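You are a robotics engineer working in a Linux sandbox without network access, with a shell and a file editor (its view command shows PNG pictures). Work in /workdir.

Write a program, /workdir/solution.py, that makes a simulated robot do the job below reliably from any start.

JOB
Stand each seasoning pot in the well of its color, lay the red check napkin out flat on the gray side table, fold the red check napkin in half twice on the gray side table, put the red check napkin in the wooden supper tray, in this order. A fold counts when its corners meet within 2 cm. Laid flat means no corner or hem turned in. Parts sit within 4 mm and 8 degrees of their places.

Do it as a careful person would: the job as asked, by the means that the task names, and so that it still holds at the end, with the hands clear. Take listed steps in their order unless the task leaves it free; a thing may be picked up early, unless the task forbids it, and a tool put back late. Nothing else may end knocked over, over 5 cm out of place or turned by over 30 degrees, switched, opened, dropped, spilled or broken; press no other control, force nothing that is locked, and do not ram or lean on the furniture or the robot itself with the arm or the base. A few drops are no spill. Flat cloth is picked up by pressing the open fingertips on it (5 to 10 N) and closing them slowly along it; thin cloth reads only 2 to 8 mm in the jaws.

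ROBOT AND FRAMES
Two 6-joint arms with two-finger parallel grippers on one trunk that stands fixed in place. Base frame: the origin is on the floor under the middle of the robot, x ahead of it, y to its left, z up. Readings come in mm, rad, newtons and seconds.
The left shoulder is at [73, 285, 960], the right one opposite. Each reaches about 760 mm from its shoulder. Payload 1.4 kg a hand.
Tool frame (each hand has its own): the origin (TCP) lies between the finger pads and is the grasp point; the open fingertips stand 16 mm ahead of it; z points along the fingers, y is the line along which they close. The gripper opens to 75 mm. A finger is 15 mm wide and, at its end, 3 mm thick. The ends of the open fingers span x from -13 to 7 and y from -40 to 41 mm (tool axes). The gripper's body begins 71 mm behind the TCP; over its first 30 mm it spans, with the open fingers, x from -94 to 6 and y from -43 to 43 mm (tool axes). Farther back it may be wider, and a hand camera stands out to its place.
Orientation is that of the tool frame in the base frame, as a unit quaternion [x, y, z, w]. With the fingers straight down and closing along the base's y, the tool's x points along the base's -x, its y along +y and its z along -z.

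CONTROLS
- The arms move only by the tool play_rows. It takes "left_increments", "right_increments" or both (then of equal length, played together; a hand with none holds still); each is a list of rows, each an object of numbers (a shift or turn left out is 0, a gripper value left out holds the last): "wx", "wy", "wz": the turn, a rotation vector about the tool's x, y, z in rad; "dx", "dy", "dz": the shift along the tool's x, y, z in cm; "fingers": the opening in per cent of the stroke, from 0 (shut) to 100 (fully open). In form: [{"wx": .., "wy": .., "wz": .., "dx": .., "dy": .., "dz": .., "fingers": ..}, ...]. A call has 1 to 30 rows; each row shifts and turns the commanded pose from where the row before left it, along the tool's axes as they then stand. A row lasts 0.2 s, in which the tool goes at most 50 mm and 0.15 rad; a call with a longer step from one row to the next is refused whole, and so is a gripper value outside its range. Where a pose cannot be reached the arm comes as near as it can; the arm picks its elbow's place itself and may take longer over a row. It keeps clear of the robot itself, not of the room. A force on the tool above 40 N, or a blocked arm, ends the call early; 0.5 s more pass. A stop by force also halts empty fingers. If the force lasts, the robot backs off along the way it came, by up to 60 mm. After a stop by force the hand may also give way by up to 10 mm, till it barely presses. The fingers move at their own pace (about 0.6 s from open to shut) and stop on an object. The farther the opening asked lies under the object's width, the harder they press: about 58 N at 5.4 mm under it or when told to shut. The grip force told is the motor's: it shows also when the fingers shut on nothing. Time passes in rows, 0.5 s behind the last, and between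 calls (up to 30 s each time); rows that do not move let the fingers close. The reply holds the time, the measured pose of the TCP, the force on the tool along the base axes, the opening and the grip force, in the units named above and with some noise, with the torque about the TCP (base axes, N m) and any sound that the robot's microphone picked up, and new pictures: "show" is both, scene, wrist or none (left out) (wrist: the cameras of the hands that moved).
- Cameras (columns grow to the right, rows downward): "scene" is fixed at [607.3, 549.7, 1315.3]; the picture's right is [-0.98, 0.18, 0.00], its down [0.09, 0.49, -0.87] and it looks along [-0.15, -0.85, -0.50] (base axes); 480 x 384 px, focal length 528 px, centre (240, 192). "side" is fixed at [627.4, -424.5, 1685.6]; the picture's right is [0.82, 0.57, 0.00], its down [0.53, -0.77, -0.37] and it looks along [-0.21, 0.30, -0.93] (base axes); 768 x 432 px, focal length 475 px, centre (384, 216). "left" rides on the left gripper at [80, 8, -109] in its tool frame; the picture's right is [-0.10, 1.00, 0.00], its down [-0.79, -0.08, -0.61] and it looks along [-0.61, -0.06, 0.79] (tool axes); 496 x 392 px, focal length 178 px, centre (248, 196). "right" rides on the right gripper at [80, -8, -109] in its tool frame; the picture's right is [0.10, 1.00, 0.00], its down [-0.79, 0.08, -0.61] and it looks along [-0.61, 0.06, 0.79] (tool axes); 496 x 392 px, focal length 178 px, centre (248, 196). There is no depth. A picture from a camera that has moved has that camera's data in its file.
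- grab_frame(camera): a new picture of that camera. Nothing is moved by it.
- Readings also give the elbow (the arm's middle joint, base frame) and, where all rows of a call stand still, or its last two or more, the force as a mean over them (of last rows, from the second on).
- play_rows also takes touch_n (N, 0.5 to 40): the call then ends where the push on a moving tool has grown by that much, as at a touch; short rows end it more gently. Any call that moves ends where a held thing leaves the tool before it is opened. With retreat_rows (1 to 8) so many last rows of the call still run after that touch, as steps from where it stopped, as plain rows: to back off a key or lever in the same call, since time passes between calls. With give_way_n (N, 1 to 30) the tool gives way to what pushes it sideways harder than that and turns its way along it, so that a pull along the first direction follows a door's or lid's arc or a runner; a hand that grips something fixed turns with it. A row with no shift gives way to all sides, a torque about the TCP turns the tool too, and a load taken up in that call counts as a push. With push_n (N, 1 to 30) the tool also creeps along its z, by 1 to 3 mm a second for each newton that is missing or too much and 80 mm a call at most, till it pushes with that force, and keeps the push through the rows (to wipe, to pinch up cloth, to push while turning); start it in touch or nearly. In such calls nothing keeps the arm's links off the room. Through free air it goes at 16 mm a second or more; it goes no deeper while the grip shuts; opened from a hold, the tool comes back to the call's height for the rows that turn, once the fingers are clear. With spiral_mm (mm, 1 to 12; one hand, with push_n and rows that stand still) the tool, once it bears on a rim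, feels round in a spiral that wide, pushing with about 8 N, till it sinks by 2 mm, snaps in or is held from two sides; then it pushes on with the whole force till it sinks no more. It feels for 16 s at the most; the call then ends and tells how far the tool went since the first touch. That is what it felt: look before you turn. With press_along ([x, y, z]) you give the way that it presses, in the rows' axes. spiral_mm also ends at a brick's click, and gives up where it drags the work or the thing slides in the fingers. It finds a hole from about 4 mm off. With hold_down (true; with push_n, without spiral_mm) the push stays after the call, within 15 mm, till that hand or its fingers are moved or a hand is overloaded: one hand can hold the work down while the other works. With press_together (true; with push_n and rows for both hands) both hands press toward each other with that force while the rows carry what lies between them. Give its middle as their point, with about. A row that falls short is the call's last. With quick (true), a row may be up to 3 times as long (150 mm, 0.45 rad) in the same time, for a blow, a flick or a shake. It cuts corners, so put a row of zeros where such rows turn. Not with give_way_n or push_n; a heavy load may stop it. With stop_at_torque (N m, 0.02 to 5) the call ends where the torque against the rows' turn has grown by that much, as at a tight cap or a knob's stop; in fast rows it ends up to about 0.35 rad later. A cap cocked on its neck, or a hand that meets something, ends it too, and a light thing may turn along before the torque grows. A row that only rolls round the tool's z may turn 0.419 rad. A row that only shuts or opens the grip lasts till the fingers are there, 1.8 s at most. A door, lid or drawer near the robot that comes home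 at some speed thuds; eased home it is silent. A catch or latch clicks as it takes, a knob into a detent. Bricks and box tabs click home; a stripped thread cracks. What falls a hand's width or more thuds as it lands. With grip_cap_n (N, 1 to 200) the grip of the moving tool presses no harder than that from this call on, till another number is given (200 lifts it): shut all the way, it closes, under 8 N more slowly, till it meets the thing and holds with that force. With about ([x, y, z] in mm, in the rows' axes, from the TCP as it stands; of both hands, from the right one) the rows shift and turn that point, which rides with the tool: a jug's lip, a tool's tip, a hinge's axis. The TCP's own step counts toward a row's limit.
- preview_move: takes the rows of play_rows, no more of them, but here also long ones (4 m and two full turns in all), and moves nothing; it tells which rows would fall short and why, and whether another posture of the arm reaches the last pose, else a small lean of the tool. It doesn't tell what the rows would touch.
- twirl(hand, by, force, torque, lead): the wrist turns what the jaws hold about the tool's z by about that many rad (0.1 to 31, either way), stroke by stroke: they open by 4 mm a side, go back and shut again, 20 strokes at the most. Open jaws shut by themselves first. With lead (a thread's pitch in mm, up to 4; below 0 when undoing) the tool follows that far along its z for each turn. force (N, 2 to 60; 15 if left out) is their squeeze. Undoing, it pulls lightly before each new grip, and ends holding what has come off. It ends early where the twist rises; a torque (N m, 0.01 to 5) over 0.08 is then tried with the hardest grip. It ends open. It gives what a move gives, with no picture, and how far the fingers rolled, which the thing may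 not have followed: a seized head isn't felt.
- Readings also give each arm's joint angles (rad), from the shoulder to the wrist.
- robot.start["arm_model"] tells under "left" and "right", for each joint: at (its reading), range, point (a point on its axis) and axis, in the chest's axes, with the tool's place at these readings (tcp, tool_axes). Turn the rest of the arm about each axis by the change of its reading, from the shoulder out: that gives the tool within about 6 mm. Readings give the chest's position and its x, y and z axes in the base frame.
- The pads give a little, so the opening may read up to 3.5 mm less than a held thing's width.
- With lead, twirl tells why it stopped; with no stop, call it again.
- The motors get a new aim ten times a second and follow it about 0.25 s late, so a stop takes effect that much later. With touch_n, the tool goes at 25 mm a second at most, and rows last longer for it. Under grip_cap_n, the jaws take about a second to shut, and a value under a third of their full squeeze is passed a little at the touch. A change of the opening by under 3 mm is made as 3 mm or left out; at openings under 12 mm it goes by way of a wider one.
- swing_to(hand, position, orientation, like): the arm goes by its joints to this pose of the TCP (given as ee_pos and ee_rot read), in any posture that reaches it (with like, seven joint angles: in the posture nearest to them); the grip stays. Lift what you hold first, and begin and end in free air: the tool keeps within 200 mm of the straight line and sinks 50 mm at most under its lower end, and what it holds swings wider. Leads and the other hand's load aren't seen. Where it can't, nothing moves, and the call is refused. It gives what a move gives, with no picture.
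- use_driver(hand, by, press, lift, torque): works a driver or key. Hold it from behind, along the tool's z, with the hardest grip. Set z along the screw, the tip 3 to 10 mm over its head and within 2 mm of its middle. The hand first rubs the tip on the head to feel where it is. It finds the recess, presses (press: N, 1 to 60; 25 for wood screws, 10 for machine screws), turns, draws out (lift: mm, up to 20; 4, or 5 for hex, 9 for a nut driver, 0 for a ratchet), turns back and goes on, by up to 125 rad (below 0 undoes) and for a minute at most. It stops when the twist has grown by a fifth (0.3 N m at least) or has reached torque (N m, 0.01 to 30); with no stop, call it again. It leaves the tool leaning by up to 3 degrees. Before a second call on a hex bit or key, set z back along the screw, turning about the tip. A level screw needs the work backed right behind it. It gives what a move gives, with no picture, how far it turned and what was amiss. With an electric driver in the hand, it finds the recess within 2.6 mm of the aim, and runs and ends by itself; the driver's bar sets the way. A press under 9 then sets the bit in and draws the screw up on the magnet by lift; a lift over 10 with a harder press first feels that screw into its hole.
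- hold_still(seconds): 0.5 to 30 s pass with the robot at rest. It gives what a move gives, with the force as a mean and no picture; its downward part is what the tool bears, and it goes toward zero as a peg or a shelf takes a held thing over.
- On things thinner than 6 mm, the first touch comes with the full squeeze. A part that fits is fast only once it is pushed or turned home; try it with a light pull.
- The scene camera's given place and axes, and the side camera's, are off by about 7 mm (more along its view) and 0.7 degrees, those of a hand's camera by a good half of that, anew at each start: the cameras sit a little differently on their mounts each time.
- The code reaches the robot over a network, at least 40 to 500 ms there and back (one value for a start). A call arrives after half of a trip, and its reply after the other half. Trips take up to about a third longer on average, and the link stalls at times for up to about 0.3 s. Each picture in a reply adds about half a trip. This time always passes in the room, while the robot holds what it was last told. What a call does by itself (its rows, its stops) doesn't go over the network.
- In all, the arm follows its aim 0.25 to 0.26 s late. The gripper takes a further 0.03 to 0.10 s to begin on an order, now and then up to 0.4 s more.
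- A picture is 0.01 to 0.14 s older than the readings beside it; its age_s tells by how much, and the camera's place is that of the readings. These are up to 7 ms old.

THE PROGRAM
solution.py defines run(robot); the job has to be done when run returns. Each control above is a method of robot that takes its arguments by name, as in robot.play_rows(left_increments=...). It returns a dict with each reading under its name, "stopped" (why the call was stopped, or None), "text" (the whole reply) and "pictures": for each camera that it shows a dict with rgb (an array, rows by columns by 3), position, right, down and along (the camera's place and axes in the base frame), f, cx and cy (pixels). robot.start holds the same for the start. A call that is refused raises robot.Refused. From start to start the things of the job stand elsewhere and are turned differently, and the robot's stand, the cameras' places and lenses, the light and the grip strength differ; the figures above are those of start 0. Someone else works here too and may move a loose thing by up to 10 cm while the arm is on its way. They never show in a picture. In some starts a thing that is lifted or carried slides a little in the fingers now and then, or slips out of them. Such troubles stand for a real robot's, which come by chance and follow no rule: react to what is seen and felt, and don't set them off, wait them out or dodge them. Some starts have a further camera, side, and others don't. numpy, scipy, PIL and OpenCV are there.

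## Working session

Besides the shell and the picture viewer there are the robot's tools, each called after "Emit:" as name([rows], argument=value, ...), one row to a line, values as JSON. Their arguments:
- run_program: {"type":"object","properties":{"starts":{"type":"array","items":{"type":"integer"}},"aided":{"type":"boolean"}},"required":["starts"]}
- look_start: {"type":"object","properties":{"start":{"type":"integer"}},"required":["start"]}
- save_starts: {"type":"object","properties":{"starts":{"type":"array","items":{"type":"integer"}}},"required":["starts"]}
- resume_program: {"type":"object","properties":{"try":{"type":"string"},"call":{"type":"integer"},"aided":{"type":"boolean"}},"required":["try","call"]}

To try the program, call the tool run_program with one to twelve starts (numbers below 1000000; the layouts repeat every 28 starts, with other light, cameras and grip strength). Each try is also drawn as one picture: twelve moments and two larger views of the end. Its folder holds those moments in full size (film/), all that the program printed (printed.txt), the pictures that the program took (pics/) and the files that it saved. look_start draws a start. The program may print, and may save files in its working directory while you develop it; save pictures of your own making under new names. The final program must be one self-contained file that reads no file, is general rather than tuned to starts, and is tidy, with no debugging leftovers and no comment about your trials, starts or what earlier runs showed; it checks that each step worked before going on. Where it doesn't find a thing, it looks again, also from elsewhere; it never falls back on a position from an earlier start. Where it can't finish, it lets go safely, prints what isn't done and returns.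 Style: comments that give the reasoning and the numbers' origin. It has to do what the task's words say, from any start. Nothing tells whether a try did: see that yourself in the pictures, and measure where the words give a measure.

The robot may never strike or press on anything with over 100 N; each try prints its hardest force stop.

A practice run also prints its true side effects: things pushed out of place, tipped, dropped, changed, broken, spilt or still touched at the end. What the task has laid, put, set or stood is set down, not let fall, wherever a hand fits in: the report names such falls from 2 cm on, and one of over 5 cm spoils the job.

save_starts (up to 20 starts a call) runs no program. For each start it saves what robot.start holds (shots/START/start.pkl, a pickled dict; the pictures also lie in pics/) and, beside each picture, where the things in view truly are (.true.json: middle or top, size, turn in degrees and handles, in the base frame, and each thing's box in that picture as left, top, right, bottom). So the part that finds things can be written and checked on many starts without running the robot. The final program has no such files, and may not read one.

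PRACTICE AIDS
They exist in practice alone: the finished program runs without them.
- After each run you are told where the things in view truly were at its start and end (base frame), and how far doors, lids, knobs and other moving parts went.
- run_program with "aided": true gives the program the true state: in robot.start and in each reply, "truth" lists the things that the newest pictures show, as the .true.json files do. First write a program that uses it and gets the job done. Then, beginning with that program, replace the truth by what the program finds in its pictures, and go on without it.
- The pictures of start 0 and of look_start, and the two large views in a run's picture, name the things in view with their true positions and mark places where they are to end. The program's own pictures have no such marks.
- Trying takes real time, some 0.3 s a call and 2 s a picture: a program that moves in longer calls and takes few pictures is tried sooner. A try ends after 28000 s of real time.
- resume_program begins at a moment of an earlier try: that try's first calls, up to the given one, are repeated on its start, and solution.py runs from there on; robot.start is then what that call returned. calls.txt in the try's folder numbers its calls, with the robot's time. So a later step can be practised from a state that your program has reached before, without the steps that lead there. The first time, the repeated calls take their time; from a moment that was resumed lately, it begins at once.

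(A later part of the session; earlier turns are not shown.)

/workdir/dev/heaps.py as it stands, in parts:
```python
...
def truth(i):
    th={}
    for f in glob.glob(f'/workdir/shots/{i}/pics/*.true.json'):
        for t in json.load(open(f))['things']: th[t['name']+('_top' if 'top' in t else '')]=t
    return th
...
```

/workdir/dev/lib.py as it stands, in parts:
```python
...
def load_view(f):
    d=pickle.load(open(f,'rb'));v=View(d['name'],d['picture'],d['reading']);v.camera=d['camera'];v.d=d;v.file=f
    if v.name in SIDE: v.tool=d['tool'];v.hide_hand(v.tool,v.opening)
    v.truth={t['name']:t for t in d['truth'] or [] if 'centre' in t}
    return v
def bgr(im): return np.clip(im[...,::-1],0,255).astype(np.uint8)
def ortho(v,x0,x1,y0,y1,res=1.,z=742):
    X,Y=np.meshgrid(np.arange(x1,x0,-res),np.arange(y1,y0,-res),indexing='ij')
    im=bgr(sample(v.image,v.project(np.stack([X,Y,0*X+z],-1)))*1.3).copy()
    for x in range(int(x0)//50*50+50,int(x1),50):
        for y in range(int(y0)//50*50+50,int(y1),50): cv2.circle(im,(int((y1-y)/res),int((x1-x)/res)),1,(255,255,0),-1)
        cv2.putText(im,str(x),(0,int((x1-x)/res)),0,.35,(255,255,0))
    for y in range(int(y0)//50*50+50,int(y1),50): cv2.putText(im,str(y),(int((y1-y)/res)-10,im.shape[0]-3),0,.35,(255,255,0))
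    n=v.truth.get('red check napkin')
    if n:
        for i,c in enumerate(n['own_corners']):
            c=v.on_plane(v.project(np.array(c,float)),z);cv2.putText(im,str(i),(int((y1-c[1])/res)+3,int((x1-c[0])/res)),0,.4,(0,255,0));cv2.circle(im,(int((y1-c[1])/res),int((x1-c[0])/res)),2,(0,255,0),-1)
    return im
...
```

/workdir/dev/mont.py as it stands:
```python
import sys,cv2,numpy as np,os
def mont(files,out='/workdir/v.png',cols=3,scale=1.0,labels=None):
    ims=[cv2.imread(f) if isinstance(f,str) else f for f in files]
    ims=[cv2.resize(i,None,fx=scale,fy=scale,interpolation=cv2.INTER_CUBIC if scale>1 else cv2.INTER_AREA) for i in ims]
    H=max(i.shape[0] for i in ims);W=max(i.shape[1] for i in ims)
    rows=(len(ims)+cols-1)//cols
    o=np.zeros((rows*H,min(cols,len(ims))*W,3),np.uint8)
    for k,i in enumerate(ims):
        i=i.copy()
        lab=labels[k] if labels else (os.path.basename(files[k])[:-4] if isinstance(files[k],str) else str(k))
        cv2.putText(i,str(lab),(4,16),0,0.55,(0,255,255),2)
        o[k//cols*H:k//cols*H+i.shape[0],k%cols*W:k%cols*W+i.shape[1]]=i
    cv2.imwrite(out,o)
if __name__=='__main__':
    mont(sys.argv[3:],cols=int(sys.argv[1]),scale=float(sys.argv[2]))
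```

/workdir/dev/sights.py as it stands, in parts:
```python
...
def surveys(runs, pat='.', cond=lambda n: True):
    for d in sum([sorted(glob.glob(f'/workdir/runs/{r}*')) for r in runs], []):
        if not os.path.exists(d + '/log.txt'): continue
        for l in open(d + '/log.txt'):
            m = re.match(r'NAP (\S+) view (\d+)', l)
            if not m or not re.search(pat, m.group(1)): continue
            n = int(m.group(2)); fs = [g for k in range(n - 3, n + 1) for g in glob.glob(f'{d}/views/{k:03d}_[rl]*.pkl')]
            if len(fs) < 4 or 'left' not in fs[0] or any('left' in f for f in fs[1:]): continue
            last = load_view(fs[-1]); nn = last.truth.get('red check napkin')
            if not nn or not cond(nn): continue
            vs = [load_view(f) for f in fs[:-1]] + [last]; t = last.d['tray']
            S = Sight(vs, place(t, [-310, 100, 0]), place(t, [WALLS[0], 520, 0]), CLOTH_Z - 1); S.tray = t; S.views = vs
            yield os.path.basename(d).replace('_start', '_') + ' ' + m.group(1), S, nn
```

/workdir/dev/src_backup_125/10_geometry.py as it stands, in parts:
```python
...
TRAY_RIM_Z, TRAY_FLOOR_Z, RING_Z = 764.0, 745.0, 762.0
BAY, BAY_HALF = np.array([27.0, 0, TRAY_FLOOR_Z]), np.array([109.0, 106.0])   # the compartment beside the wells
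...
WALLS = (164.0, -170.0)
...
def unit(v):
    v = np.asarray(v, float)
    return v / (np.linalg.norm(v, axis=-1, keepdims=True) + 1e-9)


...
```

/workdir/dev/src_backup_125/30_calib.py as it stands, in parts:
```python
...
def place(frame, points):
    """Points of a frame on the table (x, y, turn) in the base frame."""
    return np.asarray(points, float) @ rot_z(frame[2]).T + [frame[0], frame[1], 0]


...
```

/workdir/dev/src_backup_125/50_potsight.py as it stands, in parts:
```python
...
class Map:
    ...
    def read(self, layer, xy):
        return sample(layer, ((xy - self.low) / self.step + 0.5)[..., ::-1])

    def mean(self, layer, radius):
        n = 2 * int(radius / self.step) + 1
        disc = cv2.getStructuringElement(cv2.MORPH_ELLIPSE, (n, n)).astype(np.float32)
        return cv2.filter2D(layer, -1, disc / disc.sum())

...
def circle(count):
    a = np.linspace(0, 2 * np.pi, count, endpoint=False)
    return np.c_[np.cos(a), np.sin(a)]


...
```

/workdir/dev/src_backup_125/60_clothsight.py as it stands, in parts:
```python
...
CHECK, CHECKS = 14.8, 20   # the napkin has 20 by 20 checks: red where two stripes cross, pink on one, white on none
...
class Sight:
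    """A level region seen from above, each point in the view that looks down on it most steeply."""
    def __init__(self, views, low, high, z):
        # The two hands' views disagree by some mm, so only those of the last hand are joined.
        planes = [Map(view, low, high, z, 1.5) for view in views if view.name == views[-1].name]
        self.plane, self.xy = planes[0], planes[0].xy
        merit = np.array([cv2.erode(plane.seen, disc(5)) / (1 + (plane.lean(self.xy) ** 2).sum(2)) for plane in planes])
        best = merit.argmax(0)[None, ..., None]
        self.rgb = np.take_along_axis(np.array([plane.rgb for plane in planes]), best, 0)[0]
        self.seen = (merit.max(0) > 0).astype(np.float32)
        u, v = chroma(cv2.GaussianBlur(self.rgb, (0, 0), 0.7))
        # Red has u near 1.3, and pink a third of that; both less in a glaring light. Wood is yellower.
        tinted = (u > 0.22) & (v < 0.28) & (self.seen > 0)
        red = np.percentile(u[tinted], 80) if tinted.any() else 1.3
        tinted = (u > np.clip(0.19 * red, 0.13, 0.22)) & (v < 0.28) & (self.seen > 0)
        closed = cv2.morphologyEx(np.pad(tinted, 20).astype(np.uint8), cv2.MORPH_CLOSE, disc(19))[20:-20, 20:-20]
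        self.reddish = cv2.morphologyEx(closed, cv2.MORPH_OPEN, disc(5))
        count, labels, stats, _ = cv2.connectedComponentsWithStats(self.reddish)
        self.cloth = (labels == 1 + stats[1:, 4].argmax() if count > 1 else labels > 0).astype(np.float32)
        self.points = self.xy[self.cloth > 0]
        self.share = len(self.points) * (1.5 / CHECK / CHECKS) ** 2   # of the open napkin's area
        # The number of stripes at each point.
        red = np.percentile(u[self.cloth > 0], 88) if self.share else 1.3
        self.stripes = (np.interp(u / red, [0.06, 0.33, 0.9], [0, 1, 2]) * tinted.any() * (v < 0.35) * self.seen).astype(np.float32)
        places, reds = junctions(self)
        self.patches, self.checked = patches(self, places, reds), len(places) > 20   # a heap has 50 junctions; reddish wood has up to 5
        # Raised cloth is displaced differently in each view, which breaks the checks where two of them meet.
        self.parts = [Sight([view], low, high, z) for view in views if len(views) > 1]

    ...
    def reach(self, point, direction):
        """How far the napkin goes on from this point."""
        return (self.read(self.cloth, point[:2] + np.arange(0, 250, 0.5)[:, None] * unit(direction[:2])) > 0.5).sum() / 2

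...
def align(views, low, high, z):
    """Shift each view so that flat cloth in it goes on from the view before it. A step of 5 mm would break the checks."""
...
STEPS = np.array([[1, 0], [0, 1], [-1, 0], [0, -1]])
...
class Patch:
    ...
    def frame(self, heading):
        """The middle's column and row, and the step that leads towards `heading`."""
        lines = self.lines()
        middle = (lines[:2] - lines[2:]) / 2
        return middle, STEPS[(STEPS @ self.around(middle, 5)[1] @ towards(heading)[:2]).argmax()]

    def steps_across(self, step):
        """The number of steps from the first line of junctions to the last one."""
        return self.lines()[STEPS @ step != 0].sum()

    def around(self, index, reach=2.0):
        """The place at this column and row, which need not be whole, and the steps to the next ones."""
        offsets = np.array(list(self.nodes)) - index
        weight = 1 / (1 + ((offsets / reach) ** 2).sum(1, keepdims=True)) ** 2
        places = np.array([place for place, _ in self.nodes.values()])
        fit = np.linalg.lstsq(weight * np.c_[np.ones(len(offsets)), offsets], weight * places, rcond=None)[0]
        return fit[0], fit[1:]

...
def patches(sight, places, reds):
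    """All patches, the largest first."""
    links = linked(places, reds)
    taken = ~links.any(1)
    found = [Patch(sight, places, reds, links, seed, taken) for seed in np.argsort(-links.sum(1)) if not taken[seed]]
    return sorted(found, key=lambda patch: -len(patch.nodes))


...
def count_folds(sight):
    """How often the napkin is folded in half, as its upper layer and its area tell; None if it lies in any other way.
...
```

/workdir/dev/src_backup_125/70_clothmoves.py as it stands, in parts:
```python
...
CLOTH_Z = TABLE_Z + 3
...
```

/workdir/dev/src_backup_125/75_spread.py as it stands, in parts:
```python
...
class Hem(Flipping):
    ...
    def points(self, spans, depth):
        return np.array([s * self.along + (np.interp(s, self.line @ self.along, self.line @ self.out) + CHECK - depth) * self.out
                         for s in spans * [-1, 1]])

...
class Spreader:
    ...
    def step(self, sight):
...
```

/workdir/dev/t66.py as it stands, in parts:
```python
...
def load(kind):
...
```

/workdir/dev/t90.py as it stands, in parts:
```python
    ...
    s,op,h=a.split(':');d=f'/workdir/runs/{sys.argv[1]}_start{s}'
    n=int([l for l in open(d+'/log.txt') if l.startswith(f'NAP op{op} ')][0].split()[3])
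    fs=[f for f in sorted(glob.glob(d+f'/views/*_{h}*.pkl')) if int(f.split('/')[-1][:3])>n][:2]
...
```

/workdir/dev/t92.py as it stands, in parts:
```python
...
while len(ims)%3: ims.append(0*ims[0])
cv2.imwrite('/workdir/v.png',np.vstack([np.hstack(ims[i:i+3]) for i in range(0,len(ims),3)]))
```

```bash
cd /workdir/dev; cat > t102.py <<'E'
# cache the sights of all folded states
from lib import *
import os
out=[]
for d in sum([sorted(glob.glob(f'/workdir/runs/{r}_start*')) for r in ('119','123','124','125')],[]):
    L=open(d+'/log.txt').read().split('\n')
    for l in L:
        m=re.match(r'NAP (\S+) view (\d+) (\[\[.*\]\])',l)
        if not m: continue
        c=np.array(eval(m[3]),float);D=np.sort(np.linalg.norm(c[:,None]-c[None],axis=2)[np.triu_indices(4,1)])
        kind=2 if D[5]<65 else 1 if D[1]<65 and D[2]>220 else 0
        if not kind: continue
        n=int(m[2]);bay=m[1] in('bay','tray')
        fs=[g for k in range(n-(1 if bay else 3),n+1) for g in glob.glob(f'{d}/views/{k:03d}_[rl]*.pkl')]
        if not bay and (len(fs)<4 or 'left' not in fs[0] or any('left' in f for f in fs[1:])): continue
        vs=[load_view(f) for f in fs];t=vs[-1].d['tray'];nn=vs[-1].truth.get('red check napkin')
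        if not nn or (not bay and c[:,1].mean()<150): continue
        if bay: S=Sight(vs,*(place(t,BAY+k) for k in([-112,-125,0],[125,190,0])),TRAY_FLOOR_Z+5)
        else:
            reg=place(t,[-310,100,0]),place(t,[WALLS[0],522,0]),CLOTH_Z-1
            align(vs[1:],*reg);S=Sight(vs,*reg)
        tag=os.path.basename(d).replace('_start','_')+' '+m[1]
        pickle.dump(dict(tag=tag,kind=kind,bay=bay,c=np.array(nn['own_corners'],float),t=t,files=fs,cams=[v.camera for v in vs]),open(f'/tmp/fs/{len(out):03d}.pkl','wb'))
        out.append(tag);print(tag,kind,count_folds(S),round(S.share,2),int(D[1] if kind==1 else D[5]),end=' | ')
E
mkdir -p /tmp/fs; time python3 t102.py; grep -n "class Map" -A32 ../src/*.py | cut -d- -f3- | head -50
```

```text
119_125 op27 1 1 0.5 13 | 119_125 op28 1 1 0.51 10 | 119_125 op29 1 1 0.49 10 | 119_125 op30 2 2 0.26 25 | 119_125 op31 2 2 0.24 24 | 119_125 tray 2 2 0.26 33 | 119_126 op18 1 1 0.47 16 | 119_126 op19 1 1 0.47 17 | 119_126 op20 1 1 0.47 24 | 119_126 op22 1 1 0.46 22 | 119_126 op24 1 1 0.46 21 | 119_126 op26 1 1 0.46 21 | 119_126 op28 1 1 0.46 21 | 119_126 op29 1 1 0.44 21 | 119_126 op31 1 1 0.45 20 | 119_126 op33 1 1 0.44 22 | 119_126 op35 1 1 0.45 21 | 119_126 op37 1 1 0.45 21 | 119_126 op39 1 1 0.45 22 | 119_126 op41 1 1 0.45 22 | 119_126 op43 1 1 0.44 22 | 119_126 op45 1 1 0.44 22 | 119_126 op47 1 1 0.44 22 | 119_126 op49 1 1 0.44 22 | 119_126 op51 1 1 0.44 22 | 119_126 op53 1 1 0.45 22 | 119_126 op55 1 1 0.44 22 | 119_126 op57 1 1 0.44 22 | 119_126 op59 1 1 0.44 22 | 119_126 op61 1 1 0.45 22 | 119_126 op63 1 1 0.44 22 | 119_127 op6 1 1 0.47 16 | 119_127 op7 1 1 0.46 13 | 119_127 op8 1 1 0.47 13 | 119_127 op9 2 2 0.25 25 | 119_127 op10 2 2 0.26 23 | 119_127 tray 2 2 0.28 24 | 119_128 op6 1 1 0.49 11 | 119_128 op7 1 1 0.49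 12 | 119_128 op8 1 1 0.49 11 | 119_128 op9 2 2 0.25 11 | 119_128 op10 2 2 0.25 10 | 119_129 op4 1 1 0.49 13 | 119_129 op5 1 1 0.48 13 | 119_129 op6 1 1 0.48 12 | 119_129 op8 1 1 0.46 13 | 119_129 op10 1 1 0.46 29 | 119_129 op12 1 1 0.45 11 | 119_129 op13 1 1 0.46 12 | 119_129 op15 1 1 0.45 11 | 119_129 op16 1 1 0.46 11 | 119_129 op18 1 None 0.43 11 | 119_129 op19 1 1 0.44 11 | 119_129 op20 1 1 0.48 12 | 119_129 op21 1 1 0.49 12 | 119_129 op22 1 1 0.48 12 | 119_130 op4 1 1 0.48 26 | 119_130 op5 1 1 0.49 25 | 119_130 op6 1 1 0.47 22 | 119_131 op21 1 1 0.48 7 | 119_131 op22 1 1 0.48 14 | 119_131 op23 1 1 0.49 13 | 119_131 op24 2 2 0.25 23 | 119_131 op25 2 2 0.25 24 | 119_133 op10 1 1 0.47 16 | 119_133 op11 1 1 0.47 15 | 119_133 op12 1 1 0.46 23 | 119_133 op14 1 1 0.46 17 | 119_133 op15 1 1 0.47 16 | 119_133 op17 1 1 0.46 16 | 119_133 op18 1 1 0.46 15 | 119_133 op20 1 1 0.46 17 | 119_133 op22 1 1 0.44 26 | 123_143 op14 1 1 0.48 27 | 123_143 op15 1 1 0.48 26 | 123_143 op16 1 1 0.46 26 | 123_143 op17 1 1 0.46 26 | 123_143 op18 1 1 0.46 25 | 123_143 op19 1 1 0.46 26 | 123_143 op20 1 1 0.46 26 | 123_143 op21 1 1 0.46 26 | 123_143 op22 1 1 0.46 26 | 123_146 op13 1 1 0.51 44 | 123_146 op14 1 1 0.5 44 | 123_146 op15 1 1 0.5 44 | 123_148 op12 1 1 0.51 27 | 123_148 op13 1 1 0.5 26 | 123_148 op14 1 1 0.48 27 | 123_148 op15 1 1 0.46 27 | 123_148 op16 1 1 0.46 26 | 123_148 op17 1 1 0.47 27 | 123_148 op18 1 1 0.47 26 | 124_153 op7 1 1 0.48 13 | 124_153 op8 1 1 0.48 9 | 124_153 op9 1 1 0.48 8 | 124_153 op10 1 1 0.48 7 | 124_153 op11 1 1 0.48 9 | 124_153 op12 1 1 0.48 8 | 124_153 op13 1 1 0.48 9 | 124_153 op17 1 1 0.46 15 | 124_153 op18 1 1 0.48 24 | 124_153 op19 1 1 0.48 25 | 124_153 op20 2 2 0.27 29 | 124_153 op21 2 2 0.26 32 | 124_153 bay 2 2 0.28 39 | 124_154 op11 1 1 0.47 11 | 124_154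 op12 1 1 0.47 12 | 124_154 op13 1 1 0.48 13 | 124_154 op14 2 2 0.24 17 | 124_154 op15 2 2 0.24 15 | 124_154 bay 2 2 0.27 20 | 124_155 op14 1 1 0.51 32 | 124_156 op6 1 1 0.48 20 | 124_156 op7 1 1 0.49 20 | 124_156 op8 1 1 0.49 21 | 124_156 op9 2 2 0.26 21 | 124_156 op10 2 2 0.25 22 | 124_156 op11 2 2 0.25 21 | 124_156 bay 2 2 0.26 22 | 124_157 op10 1 1 0.48 19 | 124_157 op11 1 1 0.48 19 | 124_157 op12 1 1 0.48 19 | 124_158 op20 1 1 0.48 23 | 124_158 op21 1 1 0.49 23 | 124_158 op22 1 1 0.48 23 | 124_158 op23 2 2 0.26 27 | 124_158 op24 2 2 0.25 25 | 124_158 op25 2 2 0.26 23 | 124_158 bay 2 None 0.26 18 | 124_159 op19 1 1 0.49 12 | 124_159 op20 1 1 0.49 13 | 124_159 op21 1 1 0.49 19 | 124_159 op22 2 2 0.25 28 | 124_159 op23 2 2 0.26 26 | 124_159 bay 2 2 0.28 30 | 124_161 op7 1 1 0.48 10 | 124_161 op8 1 1 0.48 9 | 124_161 op9 1 1 0.48 16 | 124_161 op10 1 1 0.48 6 | 124_161 op11 1 1 0.48 9 | 124_161 op12 2 2 0.25 30 | 124_161 op13 2 2 0.24 30 | 124_161 op14 2 2 0.24 31 | 124_161 op15 2 2 0.24 33 | 124_162 op8 1 None 0.45 20 | 124_162 op9 1 None 0.46 20 | 124_162 op10 1 1 0.52 28 | 124_162 op11 1 1 0.52 25 | 124_162 op12 1 1 0.54 23 | 124_162 op13 1 1 0.55 40 | 124_162 op14 1 None 0.51 39 | 124_162 op15 1 1 0.51 40 | 125_164 op12 1 1 0.49 15 | 125_164 op13 1 1 0.51 15 | 125_164 op14 1 1 0.51 14 | 125_166 op12 1 1 0.49 17 | 125_166 op13 1 1 0.48 15 | 125_166 op14 1 1 0.48 15 | 125_166 op15 2 2 0.24 14 | 125_166 op16 2 2 0.24 13 | 125_166 op17 2 2 0.24 14 | 125_166 op18 2 2 0.24 14 | 125_166 bay 2 None 0.3 56 | 125_167 op7 1 1 0.48 19 | 125_167 op14 1 1 0.47 25 | 125_167 op15 1 1 0.48 24 | 125_167 op16 1 1 0.47 21 | 125_167 op17 1 1 0.48 23 | 125_167 op18 1 1 0.46 22 | 125_167 op19 1 1 0.48 22 | 125_167 op20 1 1 0.47 25 | 125_167 op21 1 1 0.48 24 | 125_167 op22 1 1 0.46 25 | 125_167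 op23 1 1 0.48 25 | 125_167 op24 1 1 0.47 24 | 125_167 op25 1 1 0.48 25 | 125_169 op8 1 1 0.51 9 | 125_169 op9 1 1 0.51 8 | 125_169 op10 1 1 0.51 8 | 125_169 op11 1 1 0.5 60 | 125_169 op12 1 1 0.49 54 | 125_169 op13 1 1 0.5 60 | 125_169 op14 1 1 0.49 55 | 125_169 op15 1 None 0.5 59 | 125_169 op16 1 None 0.46 59 | 125_170 op13 1 1 0.48 9 | 125_170 op14 1 1 0.48 9 | 125_170 op15 1 1 0.49 10 | 125_170 op16 2 2 0.25 12 | 125_170 op17 2 2 0.24 11 | 125_170 bay 2 2 0.3 20 | 125_172 op5 1 1 0.49 17 | 125_172 op6 1 1 0.49 15 | 125_172 op7 1 1 0.49 16 | 125_172 op8 2 2 0.25 22 | 125_172 op17 1 1 0.48 21 | 125_172 op18 1 1 0.49 21 | 125_172 op19 1 1 0.5 28 | 125_172 op20 2 2 0.25 22 | 125_172 op21 2 2 0.24 21 | 125_172 op22 2 2 0.25 22 | 125_172 bay 2 None 0.29 29 | 125_173 op11 1 1 0.48 7 | 125_173 op12 1 1 0.48 6 | 125_173 op13 1 1 0.47 8 | 125_173 op14 2 2 0.25 21 | 125_173 op15 2 2 0.24 27 | 125_173 bay 2 None 0.33 25 | 125_175 op7 1 1 0.47 14 | 125_175 op8 1 1 0.48 14 | 125_175 op9 1 1 0.48 12 | 125_175 op10 2 2 0.27 58 | 125_175 op19 1 1 0.49 20 | 125_175 op20 1 1 0.48 20 | 125_175 op21 1 1 0.48 20 | 125_175 op22 1 1 0.48 22 | 125_175 op23 1 1 0.48 21 | 125_175 op24 2 2 0.24 30 | ../src/50_potsight.py:10:class Map:
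    """A picture laid out on a level plane: brightness and chroma (as logs) on a grid in x and y."""

    def __init__(self, view, low, high, z, step):
        self.low, self.step, self.view, self.z = np.array(low[:2], float), step, view, z
        self.xy = np.stack(np.meshgrid(np.arange(low[0], high[0], step), np.arange(low[1], high[1], step),
                                       indexing="ij"), -1)
        uv = view.project(np.concatenate([self.xy, np.full(self.xy.shape[:2] + (1,), z)], -1))
        self.rgb = sample(view.image, uv)
        self.seen = (sample(view.free, uv) > 0.99).astype(np.float32)
        gray = np.median(view.image[view.free > 0].mean(1))
        self.features = np.dstack([np.log(np.maximum(self.rgb.mean(2), 1) / gray), *chroma(self.rgb)])

    def read(self, layer, xy):
        return sample(layer, ((xy - self.low) / self.step + 0.5)[..., ::-1])

    def mean(self, layer, radius):
        n = 2 * int(radius / self.step) + 1
        disc = cv2.getStructuringElement(cv2.MORPH_ELLIPSE, (n, n)).astype(np.float32)
        return cv2.filter2D(layer, -1, disc / disc.sum())

    def lean(self, xy):
        """How far the line of sight to these points goes sideways for each mm that it rises."""
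        return (self.view.camera[0][:2] - xy) / (self.view.camera[0][2] - self.z)

    def open_sides(self, xy, out):
        """Which directions from a cap at xy show the background; the others show the pot's body."""
        lean = self.lean(xy)
        return (lean @ out.T < 0.08 + 0.25 * np.linalg.norm(lean, axis=-1, keepdims=True)).astype(np.float32)

    def dome(self, xy, out):
        """The points, counted from xy, where the outline of a cap there has these normals."""
        lean = self.lean(xy)[..., None, :] * CAP_RISE
real	9m29.506s
user	11m20.892s
sys	0m22.362s
```

```bash
cd /workdir/dev; cat > t103.py <<'E'
from lib import *
import lib,time,collections
exec(open('/workdir/src/60_clothsight.py').read().replace('if len(views) > 1]','if 0]'),lib.__dict__)
from lib import *
seen=collections.Counter();out=[]
for f in sorted(glob.glob('/tmp/fs/*.pkl')):
    d=pickle.load(open(f,'rb'));key=d['tag'].split()[0],d['kind'];op=d['tag'].split()[1]
    c=d['c']
    if d['kind']==1 and (c[:,0].min()-d['t'][0]<-262): continue
    k2=key+(int(op[2:])//6 if op[0]=='o' else 99,)
    seen[k2]+=1
    if d['kind']==1 and (seen[k2]>2 or (key[0] in('119_126','119_129','119_133') and int(op[2:])>19)): continue
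    vs=[]
    for g,cam in zip(d['files'],d['cams']):
        if 'right' in g: v=load_view(g);v.camera=cam;vs.append(v)
    m=c.mean(0);t=d['t']
    if d['bay']: reg=[place(t,BAY+k) for k in([-112,-125,0],[125,190,0])]+[TRAY_FLOOR_Z+5]
    else: reg=[np.maximum(place(t,[-310,100,0]),m-200),np.minimum(place(t,[164,522,0]),m+200),742]
    S=Sight(vs,*reg);S.plane.view=None;S.plane.features=None;S.cams=[v.camera for v in vs]
    out.append(dict(d,S=S))
pickle.dump(out,open('/tmp/folds.pkl','wb'));print(len(out))
E
time python3 t103.py
```

```text
117
real	0m24.487s
user	0m35.120s
sys	0m1.509s
```

```bash
cd /workdir/dev; cat > t104.py <<'E'
from lib import *
import lib,__main__
for k in('Sight','Patch','Map'): setattr(__main__,k,getattr(lib,k))
D=pickle.load(open('/tmp/folds.pkl','rb'))
ims=[]
for d in D:
    if d['kind']!=2 or d['tag'][:3]<'124': continue
    S=d['S'];c=d['c']+[3,-2,0];m=S.points.mean(0);h=105;res=h/110
    X,Y=np.meshgrid(np.arange(m[0]+h,m[0]-h,-res)[:220],np.arange(m[1]+h,m[1]-h,-res)[:220],indexing='ij')
    im=bgr(S.read(S.rgb,np.stack([X,Y],-1))*1.25).copy()
    px=lambda p:(int((m[1]+h-p[1])/res),int((m[0]+h-p[0])/res))
    for p,_ in S.patches[0].nodes.values(): cv2.circle(im,px(p),1,(255,0,0),-1)
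    for p in c: cv2.circle(im,px(p),2,(0,255,0),-1)
    g=np.linalg.norm(c[:,None]-c[None],axis=2).max()
    cv2.putText(im,d['tag']+' %d'%g,(3,12),0,.42,(0,255,255));ims.append(im)
while len(ims)%8: ims.append(0*ims[0])
cv2.imwrite('/workdir/v.png',np.vstack([np.hstack(ims[i:i+8]) for i in range(0,len(ims),8)]))
E
python3 t104.py
```

```text
(no output)
```

View /workdir/v.png

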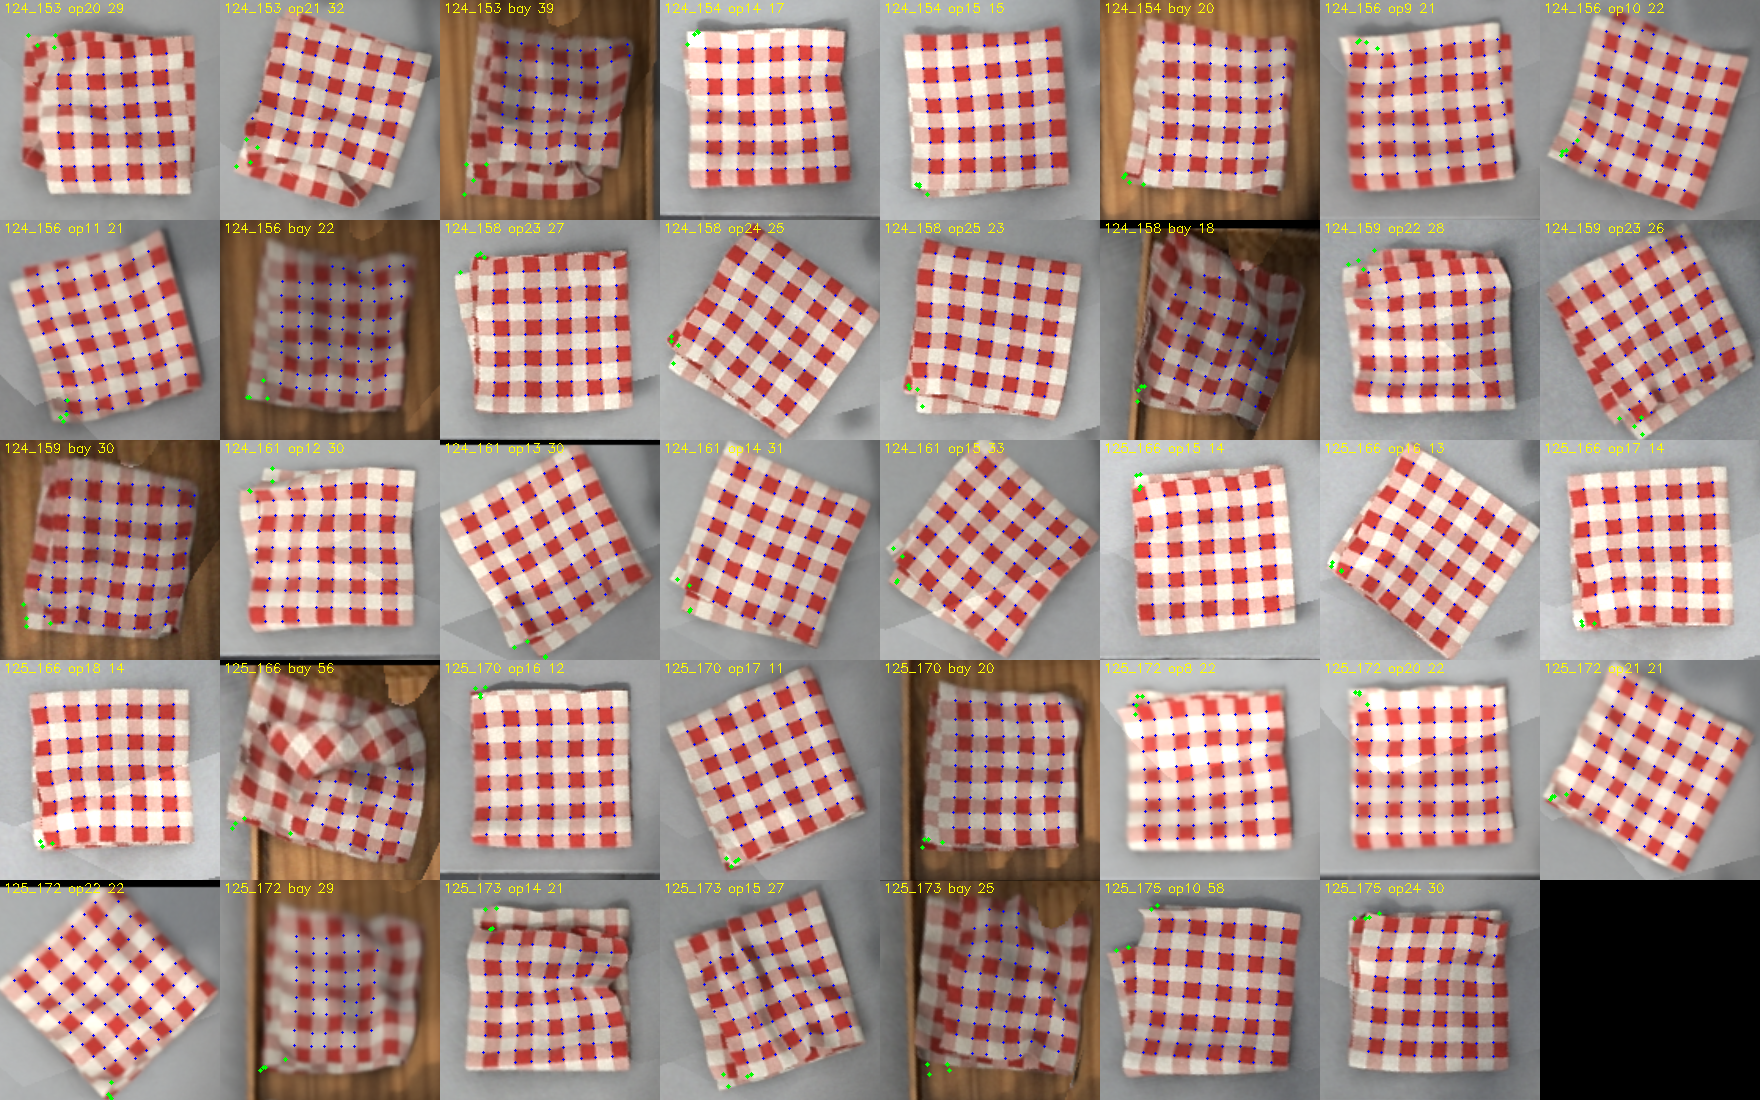

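```bash
cd /workdir/dev; cat > t105.py <<'E'
from lib import *
import lib,__main__
for k in('Sight','Patch','Map'): setattr(__main__,k,getattr(lib,k))
D=pickle.load(open('/tmp/folds.pkl','rb'))
def width(S,step,side):
    P=S.patches[0];middle=P.frame(0)[0];n=P.steps_across(step);m=P.steps_across(side)/2
    ends=[]
    for sign in(1,-1):
        r=[]
        for s in np.arange(0,2.1,0.5):
            p,steps=P.around(middle+(m-s)*side+sign*(n/2-1)*step)
            r.append(S.reach(p,sign*step@steps))
        ends.append(max(r))
    return (n-2)*CHECK+sum(ends)
rows={1:[],2:[]}
for d in D:
    S=d['S'];c=d['c']
    if not S.patches: continue
    P=S.patches[0];G=np.linalg.norm(c[:,None]-c[None],axis=2);Gxy=np.linalg.norm(c[:,None,:2]-c[None,:,:2],axis=2)
    m,steps=P.around(P.frame(0)[0],5)
    if d['kind']==2:
        to=c.mean(0)[:2]-m;a,b=[STEPS[k]*int(np.sign(steps[k]@to)) for k in(0,1)]
        if np.cross(a@steps,b@steps)<0: a,b=b,a
        ax=[unit(v@steps) for v in(a,b)]
        r=[width(S,a,b),width(S,b,a),np.ptp(c[:,:2]@ax[0]),np.ptp(c[:,:2]@ax[1]),np.ptp(c[:,2]),G.max(),S.share*100,len(P.nodes)]
        print(d['tag'].ljust(14),np.round(r).astype(int))
        if not d['bay']: rows[2].append(r)
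    else:
        L=STEPS[0] if P.steps_across(STEPS[0])>13 else STEPS[1];w=L[::-1]
        if (w@steps)@(c.mean(0)[:2]-m)<0: w=-w
        for e in(1,-1):
            k=np.argsort(-(c[:,:2]@(e*L@steps)))[:2];dd=(c[k[0]]-c[k[1]])
            rows[1].append([width(S,w,e*L),width(S,L,w),abs(dd[:2]@unit(w@steps)),abs(dd[:2]@unit(L@steps)),abs(dd[2]),np.linalg.norm(dd)])
        print(d['tag'].ljust(14),*[np.round(r).astype(int) for r in rows[1][-2:]]) if d['tag']>'124_158' else 0
for k in(1,2):
    R=np.array(rows[k]);R=R[R[:,5]<50]
    for i in(0,1): print(k,i,np.corrcoef(R[:,i],R[:,2+i])[0,1].round(2),np.polyfit(R[:,i],R[:,2+i],1),np.polyfit(R[:,2+i],R[:,i],1),np.corrcoef(R[:,i],R[:,5])[0,1].round(2))
E
python3 t105.py
```

```text
119_125 op30   [154 155  23   6  12  26  26  83]
119_125 op31   [151 155  22   5  11  25  24  84]
119_125 tray   [166 170  33   9   4  33  26  65]
119_127 op9    [153 163  13  24   9  26  25  77]
119_127 op10   [156 165  17  20   3  23  26  70]
119_127 tray   [158 167  16  21   5  25  28  66]
119_128 op9    [148 150   9   2   6  11  24  81]
119_128 op10   [148 155   9   1   6  10  25  81]
119_131 op24   [151 158   8  22  11  23  25  81]
119_131 op25   [153 162  16  19   7  25  25  84]
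124_153 op20   [157 164  14  26  10  29  27  70]
124_153 op21   [154 171  15  27  18  32  26  74]
124_153 bay    [154 172  19  31  17  40  28  64]
124_154 op14   [149 156  12  11  10  18  24  81]
124_154 op15   [150 158  10  10  10  15  24  81]
124_154 bay    [158 162  19   9   4  20  27  77]
124_156 op9    [150 165   9  18  21  22  26  89]
124_156 op10   [153 163   9  19  21  22  25  88]
124_156 op11   [152 164  10  18  21  22  25  90]
124_156 bay    [156 162  19  17  12  23  26  72]
124_158 op20   [151 305  18  15   0  23] [148 305   9  18   4  21]
124_158 op21   [148 303  18  15   0  23] [149 303   8  17   4  19]
124_158 op23   [151 165  18  24   3  27  26  81]
124_158 op24   [154 163  17  19   4  25  25  81]
124_158 op25   [154 164  16  18   4  24  26  81]
124_158 bay    [152 176   4  16  13  18  26  56]
124_159 op19   [152 296   6   9   6  12] [150 296   3   8   0   9]
124_159 op20   [149 298   4   6   0   7] [151 298   6  10   6  13]
124_159 op22   [165 156  18  26   5  28  25  83]
124_159 op23   [166 168  18  24   8  27  26  86]
124_159 bay    [163 169  26  21   4  31  28  92]
124_161 op7    [148 299   4   9   3  10] [150 299   2   0   6   6]
124_161 op8    [148 304   4   8   3   9] [147 304   0   3   7   8]
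124_161 op12   [152 165  23  22   5  31  25  88]
124_161 op13   [152 165  21  22   5  31  24  86]
124_161 op14   [152 164  22  23   5  32  24  88]
124_161 op15   [148 165  24  23   5  33  24  87]
124_162 op8    [144 297   5  20   0  20] [139 297   1  18   2  18]
124_162 op9    [143 298   3  20   0  20] [141 298   1  18   2  18]
124_162 op12   [164 302  22   5   1  22] [160 302  18  12   9  23]
124_162 op13   [165 320  34  20   8  41] [147 320  14  11   2  18]
125_164 op12   [145 303   4   8   2   9] [154 303  13   9   0  15]
125_164 op13   [149 308   4   8   2   9] [153 308  14   7   0  16]
125_166 op12   [147 304   3  16   5  17] [151 304   5   0   0   5]
125_166 op13   [148 306   4   1   0   4] [144 306   2  15   4  16]
125_166 op15   [155 147  14   4   7  14  24  81]
125_166 op16   [155 152  13   4   7  14  24  81]
125_166 op17   [154 152  12   4   7  14  24  81]
125_166 op18   [152 152  12   4   7  14  24  81]
125_166 bay    [186 160  55  12  16  56  30  38]
125_167 op7    [155 302  13   4  12  18] [144 302  14  13   0  19]
125_167 op14   [141 297  21  14   0  25] [154 297  10   5  12  16]
125_167 op17   [148 306  21   9   0  23] [152 306   6   1  13  14]
125_167 op19   [148 306  20   9   0  22] [152 306   6   1  13  14]
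125_167 op21   [148 307  21  10   0  24] [152 307   7   1  13  15]
125_167 op25   [148 307  21  13   0  26] [153 307   6   1  12  13]
125_169 op8    [153 300   4   7   5   9] [154 300   2   4   0   4]
125_169 op9    [154 300   4   7   3   9] [152 300   1   3   0   3]
125_169 op13   [152 298   4  60   4  60] [152 298   4   7   3   9]
125_169 op15   [152 301   3   7   2   8] [149 301   4  59   2  59]
125_170 op13   [145 294   3   3   1   4] [151 294   8   4   1   9]
125_170 op14   [145 297   4   2   1   5] [150 297   9   1   0   9]
125_170 op16   [151 151  10   9   5  12  25  81]
125_170 op17   [152 153  10   9   3  11  24  81]
125_170 bay    [174 160  19   7   7  21  30  72]
125_172 op5    [151 299   0   4  11  12] [153 299   8   1  15  17]
125_172 op6    [152 296   7   2  14  16] [149 296   2   3  10  11]
125_172 op8    [155 149  18   8  14  23  25  83]
125_172 op17   [152 297   5   4  12  14] [147 297  16   3  14  21]
125_172 op18   [148 304  16   2  14  21] [152 304   6   4  11  13]
125_172 op20   [154 149  11  12  16  23  25  88]
125_172 op21   [154 154  11  11  15  22  24  87]
125_172 op22   [152 153  11  11  16  23  25  86]
125_172 bay    [167 159  24  11  13  29  29  46]
125_173 op11   [151 299   7   2   0   8] [149 299   1   0   5   5]
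125_173 op12   [143 296   6   3   0   7] [147 296   1   1   4   4]
125_173 op14   [155 155  20  10   9  21  25  76]
125_173 op15   [162 157  25  12   7  27  24  80]
125_173 bay    [172 179  22  12  14  26  33  63]
125_175 op7    [146 298   9  10   1  14] [146 298  12   1   2  12]
125_175 op8    [147 307  10  11   1  15] [146 307  12   0   2  12]
125_175 op10   [165 159  47  35   9  58  27  95]
125_175 op19   [148 300  14   2  14  20] [153 300  12   8   0  14]
125_175 op20   [146 301  14   1  15  21] [149 301  12   9   1  15]
125_175 op24   [150 157   7  24  18  30  24  83]
1 0 0.5 [  0.71 -96.48] [  0.35 146.32] 0.37
1 1 0.22 [  0.21 -56.66] [  0.23 299.3 ] 0.44
2 0 0.39 [  0.51 -63.  ] [  0.3  149.04] 0.27
2 1 0.82 [   1.06 -152.34] [  0.63 148.88] 0.67/workdir/dev/t105.py:23: DeprecationWarning: Arrays of 2-dimensional vectors are deprecated. Use arrays of 3-dimensional vectors instead. (deprecated in NumPy 2.0)
  if np.cross(a@steps,b@steps)<0: a,b=b,a
```

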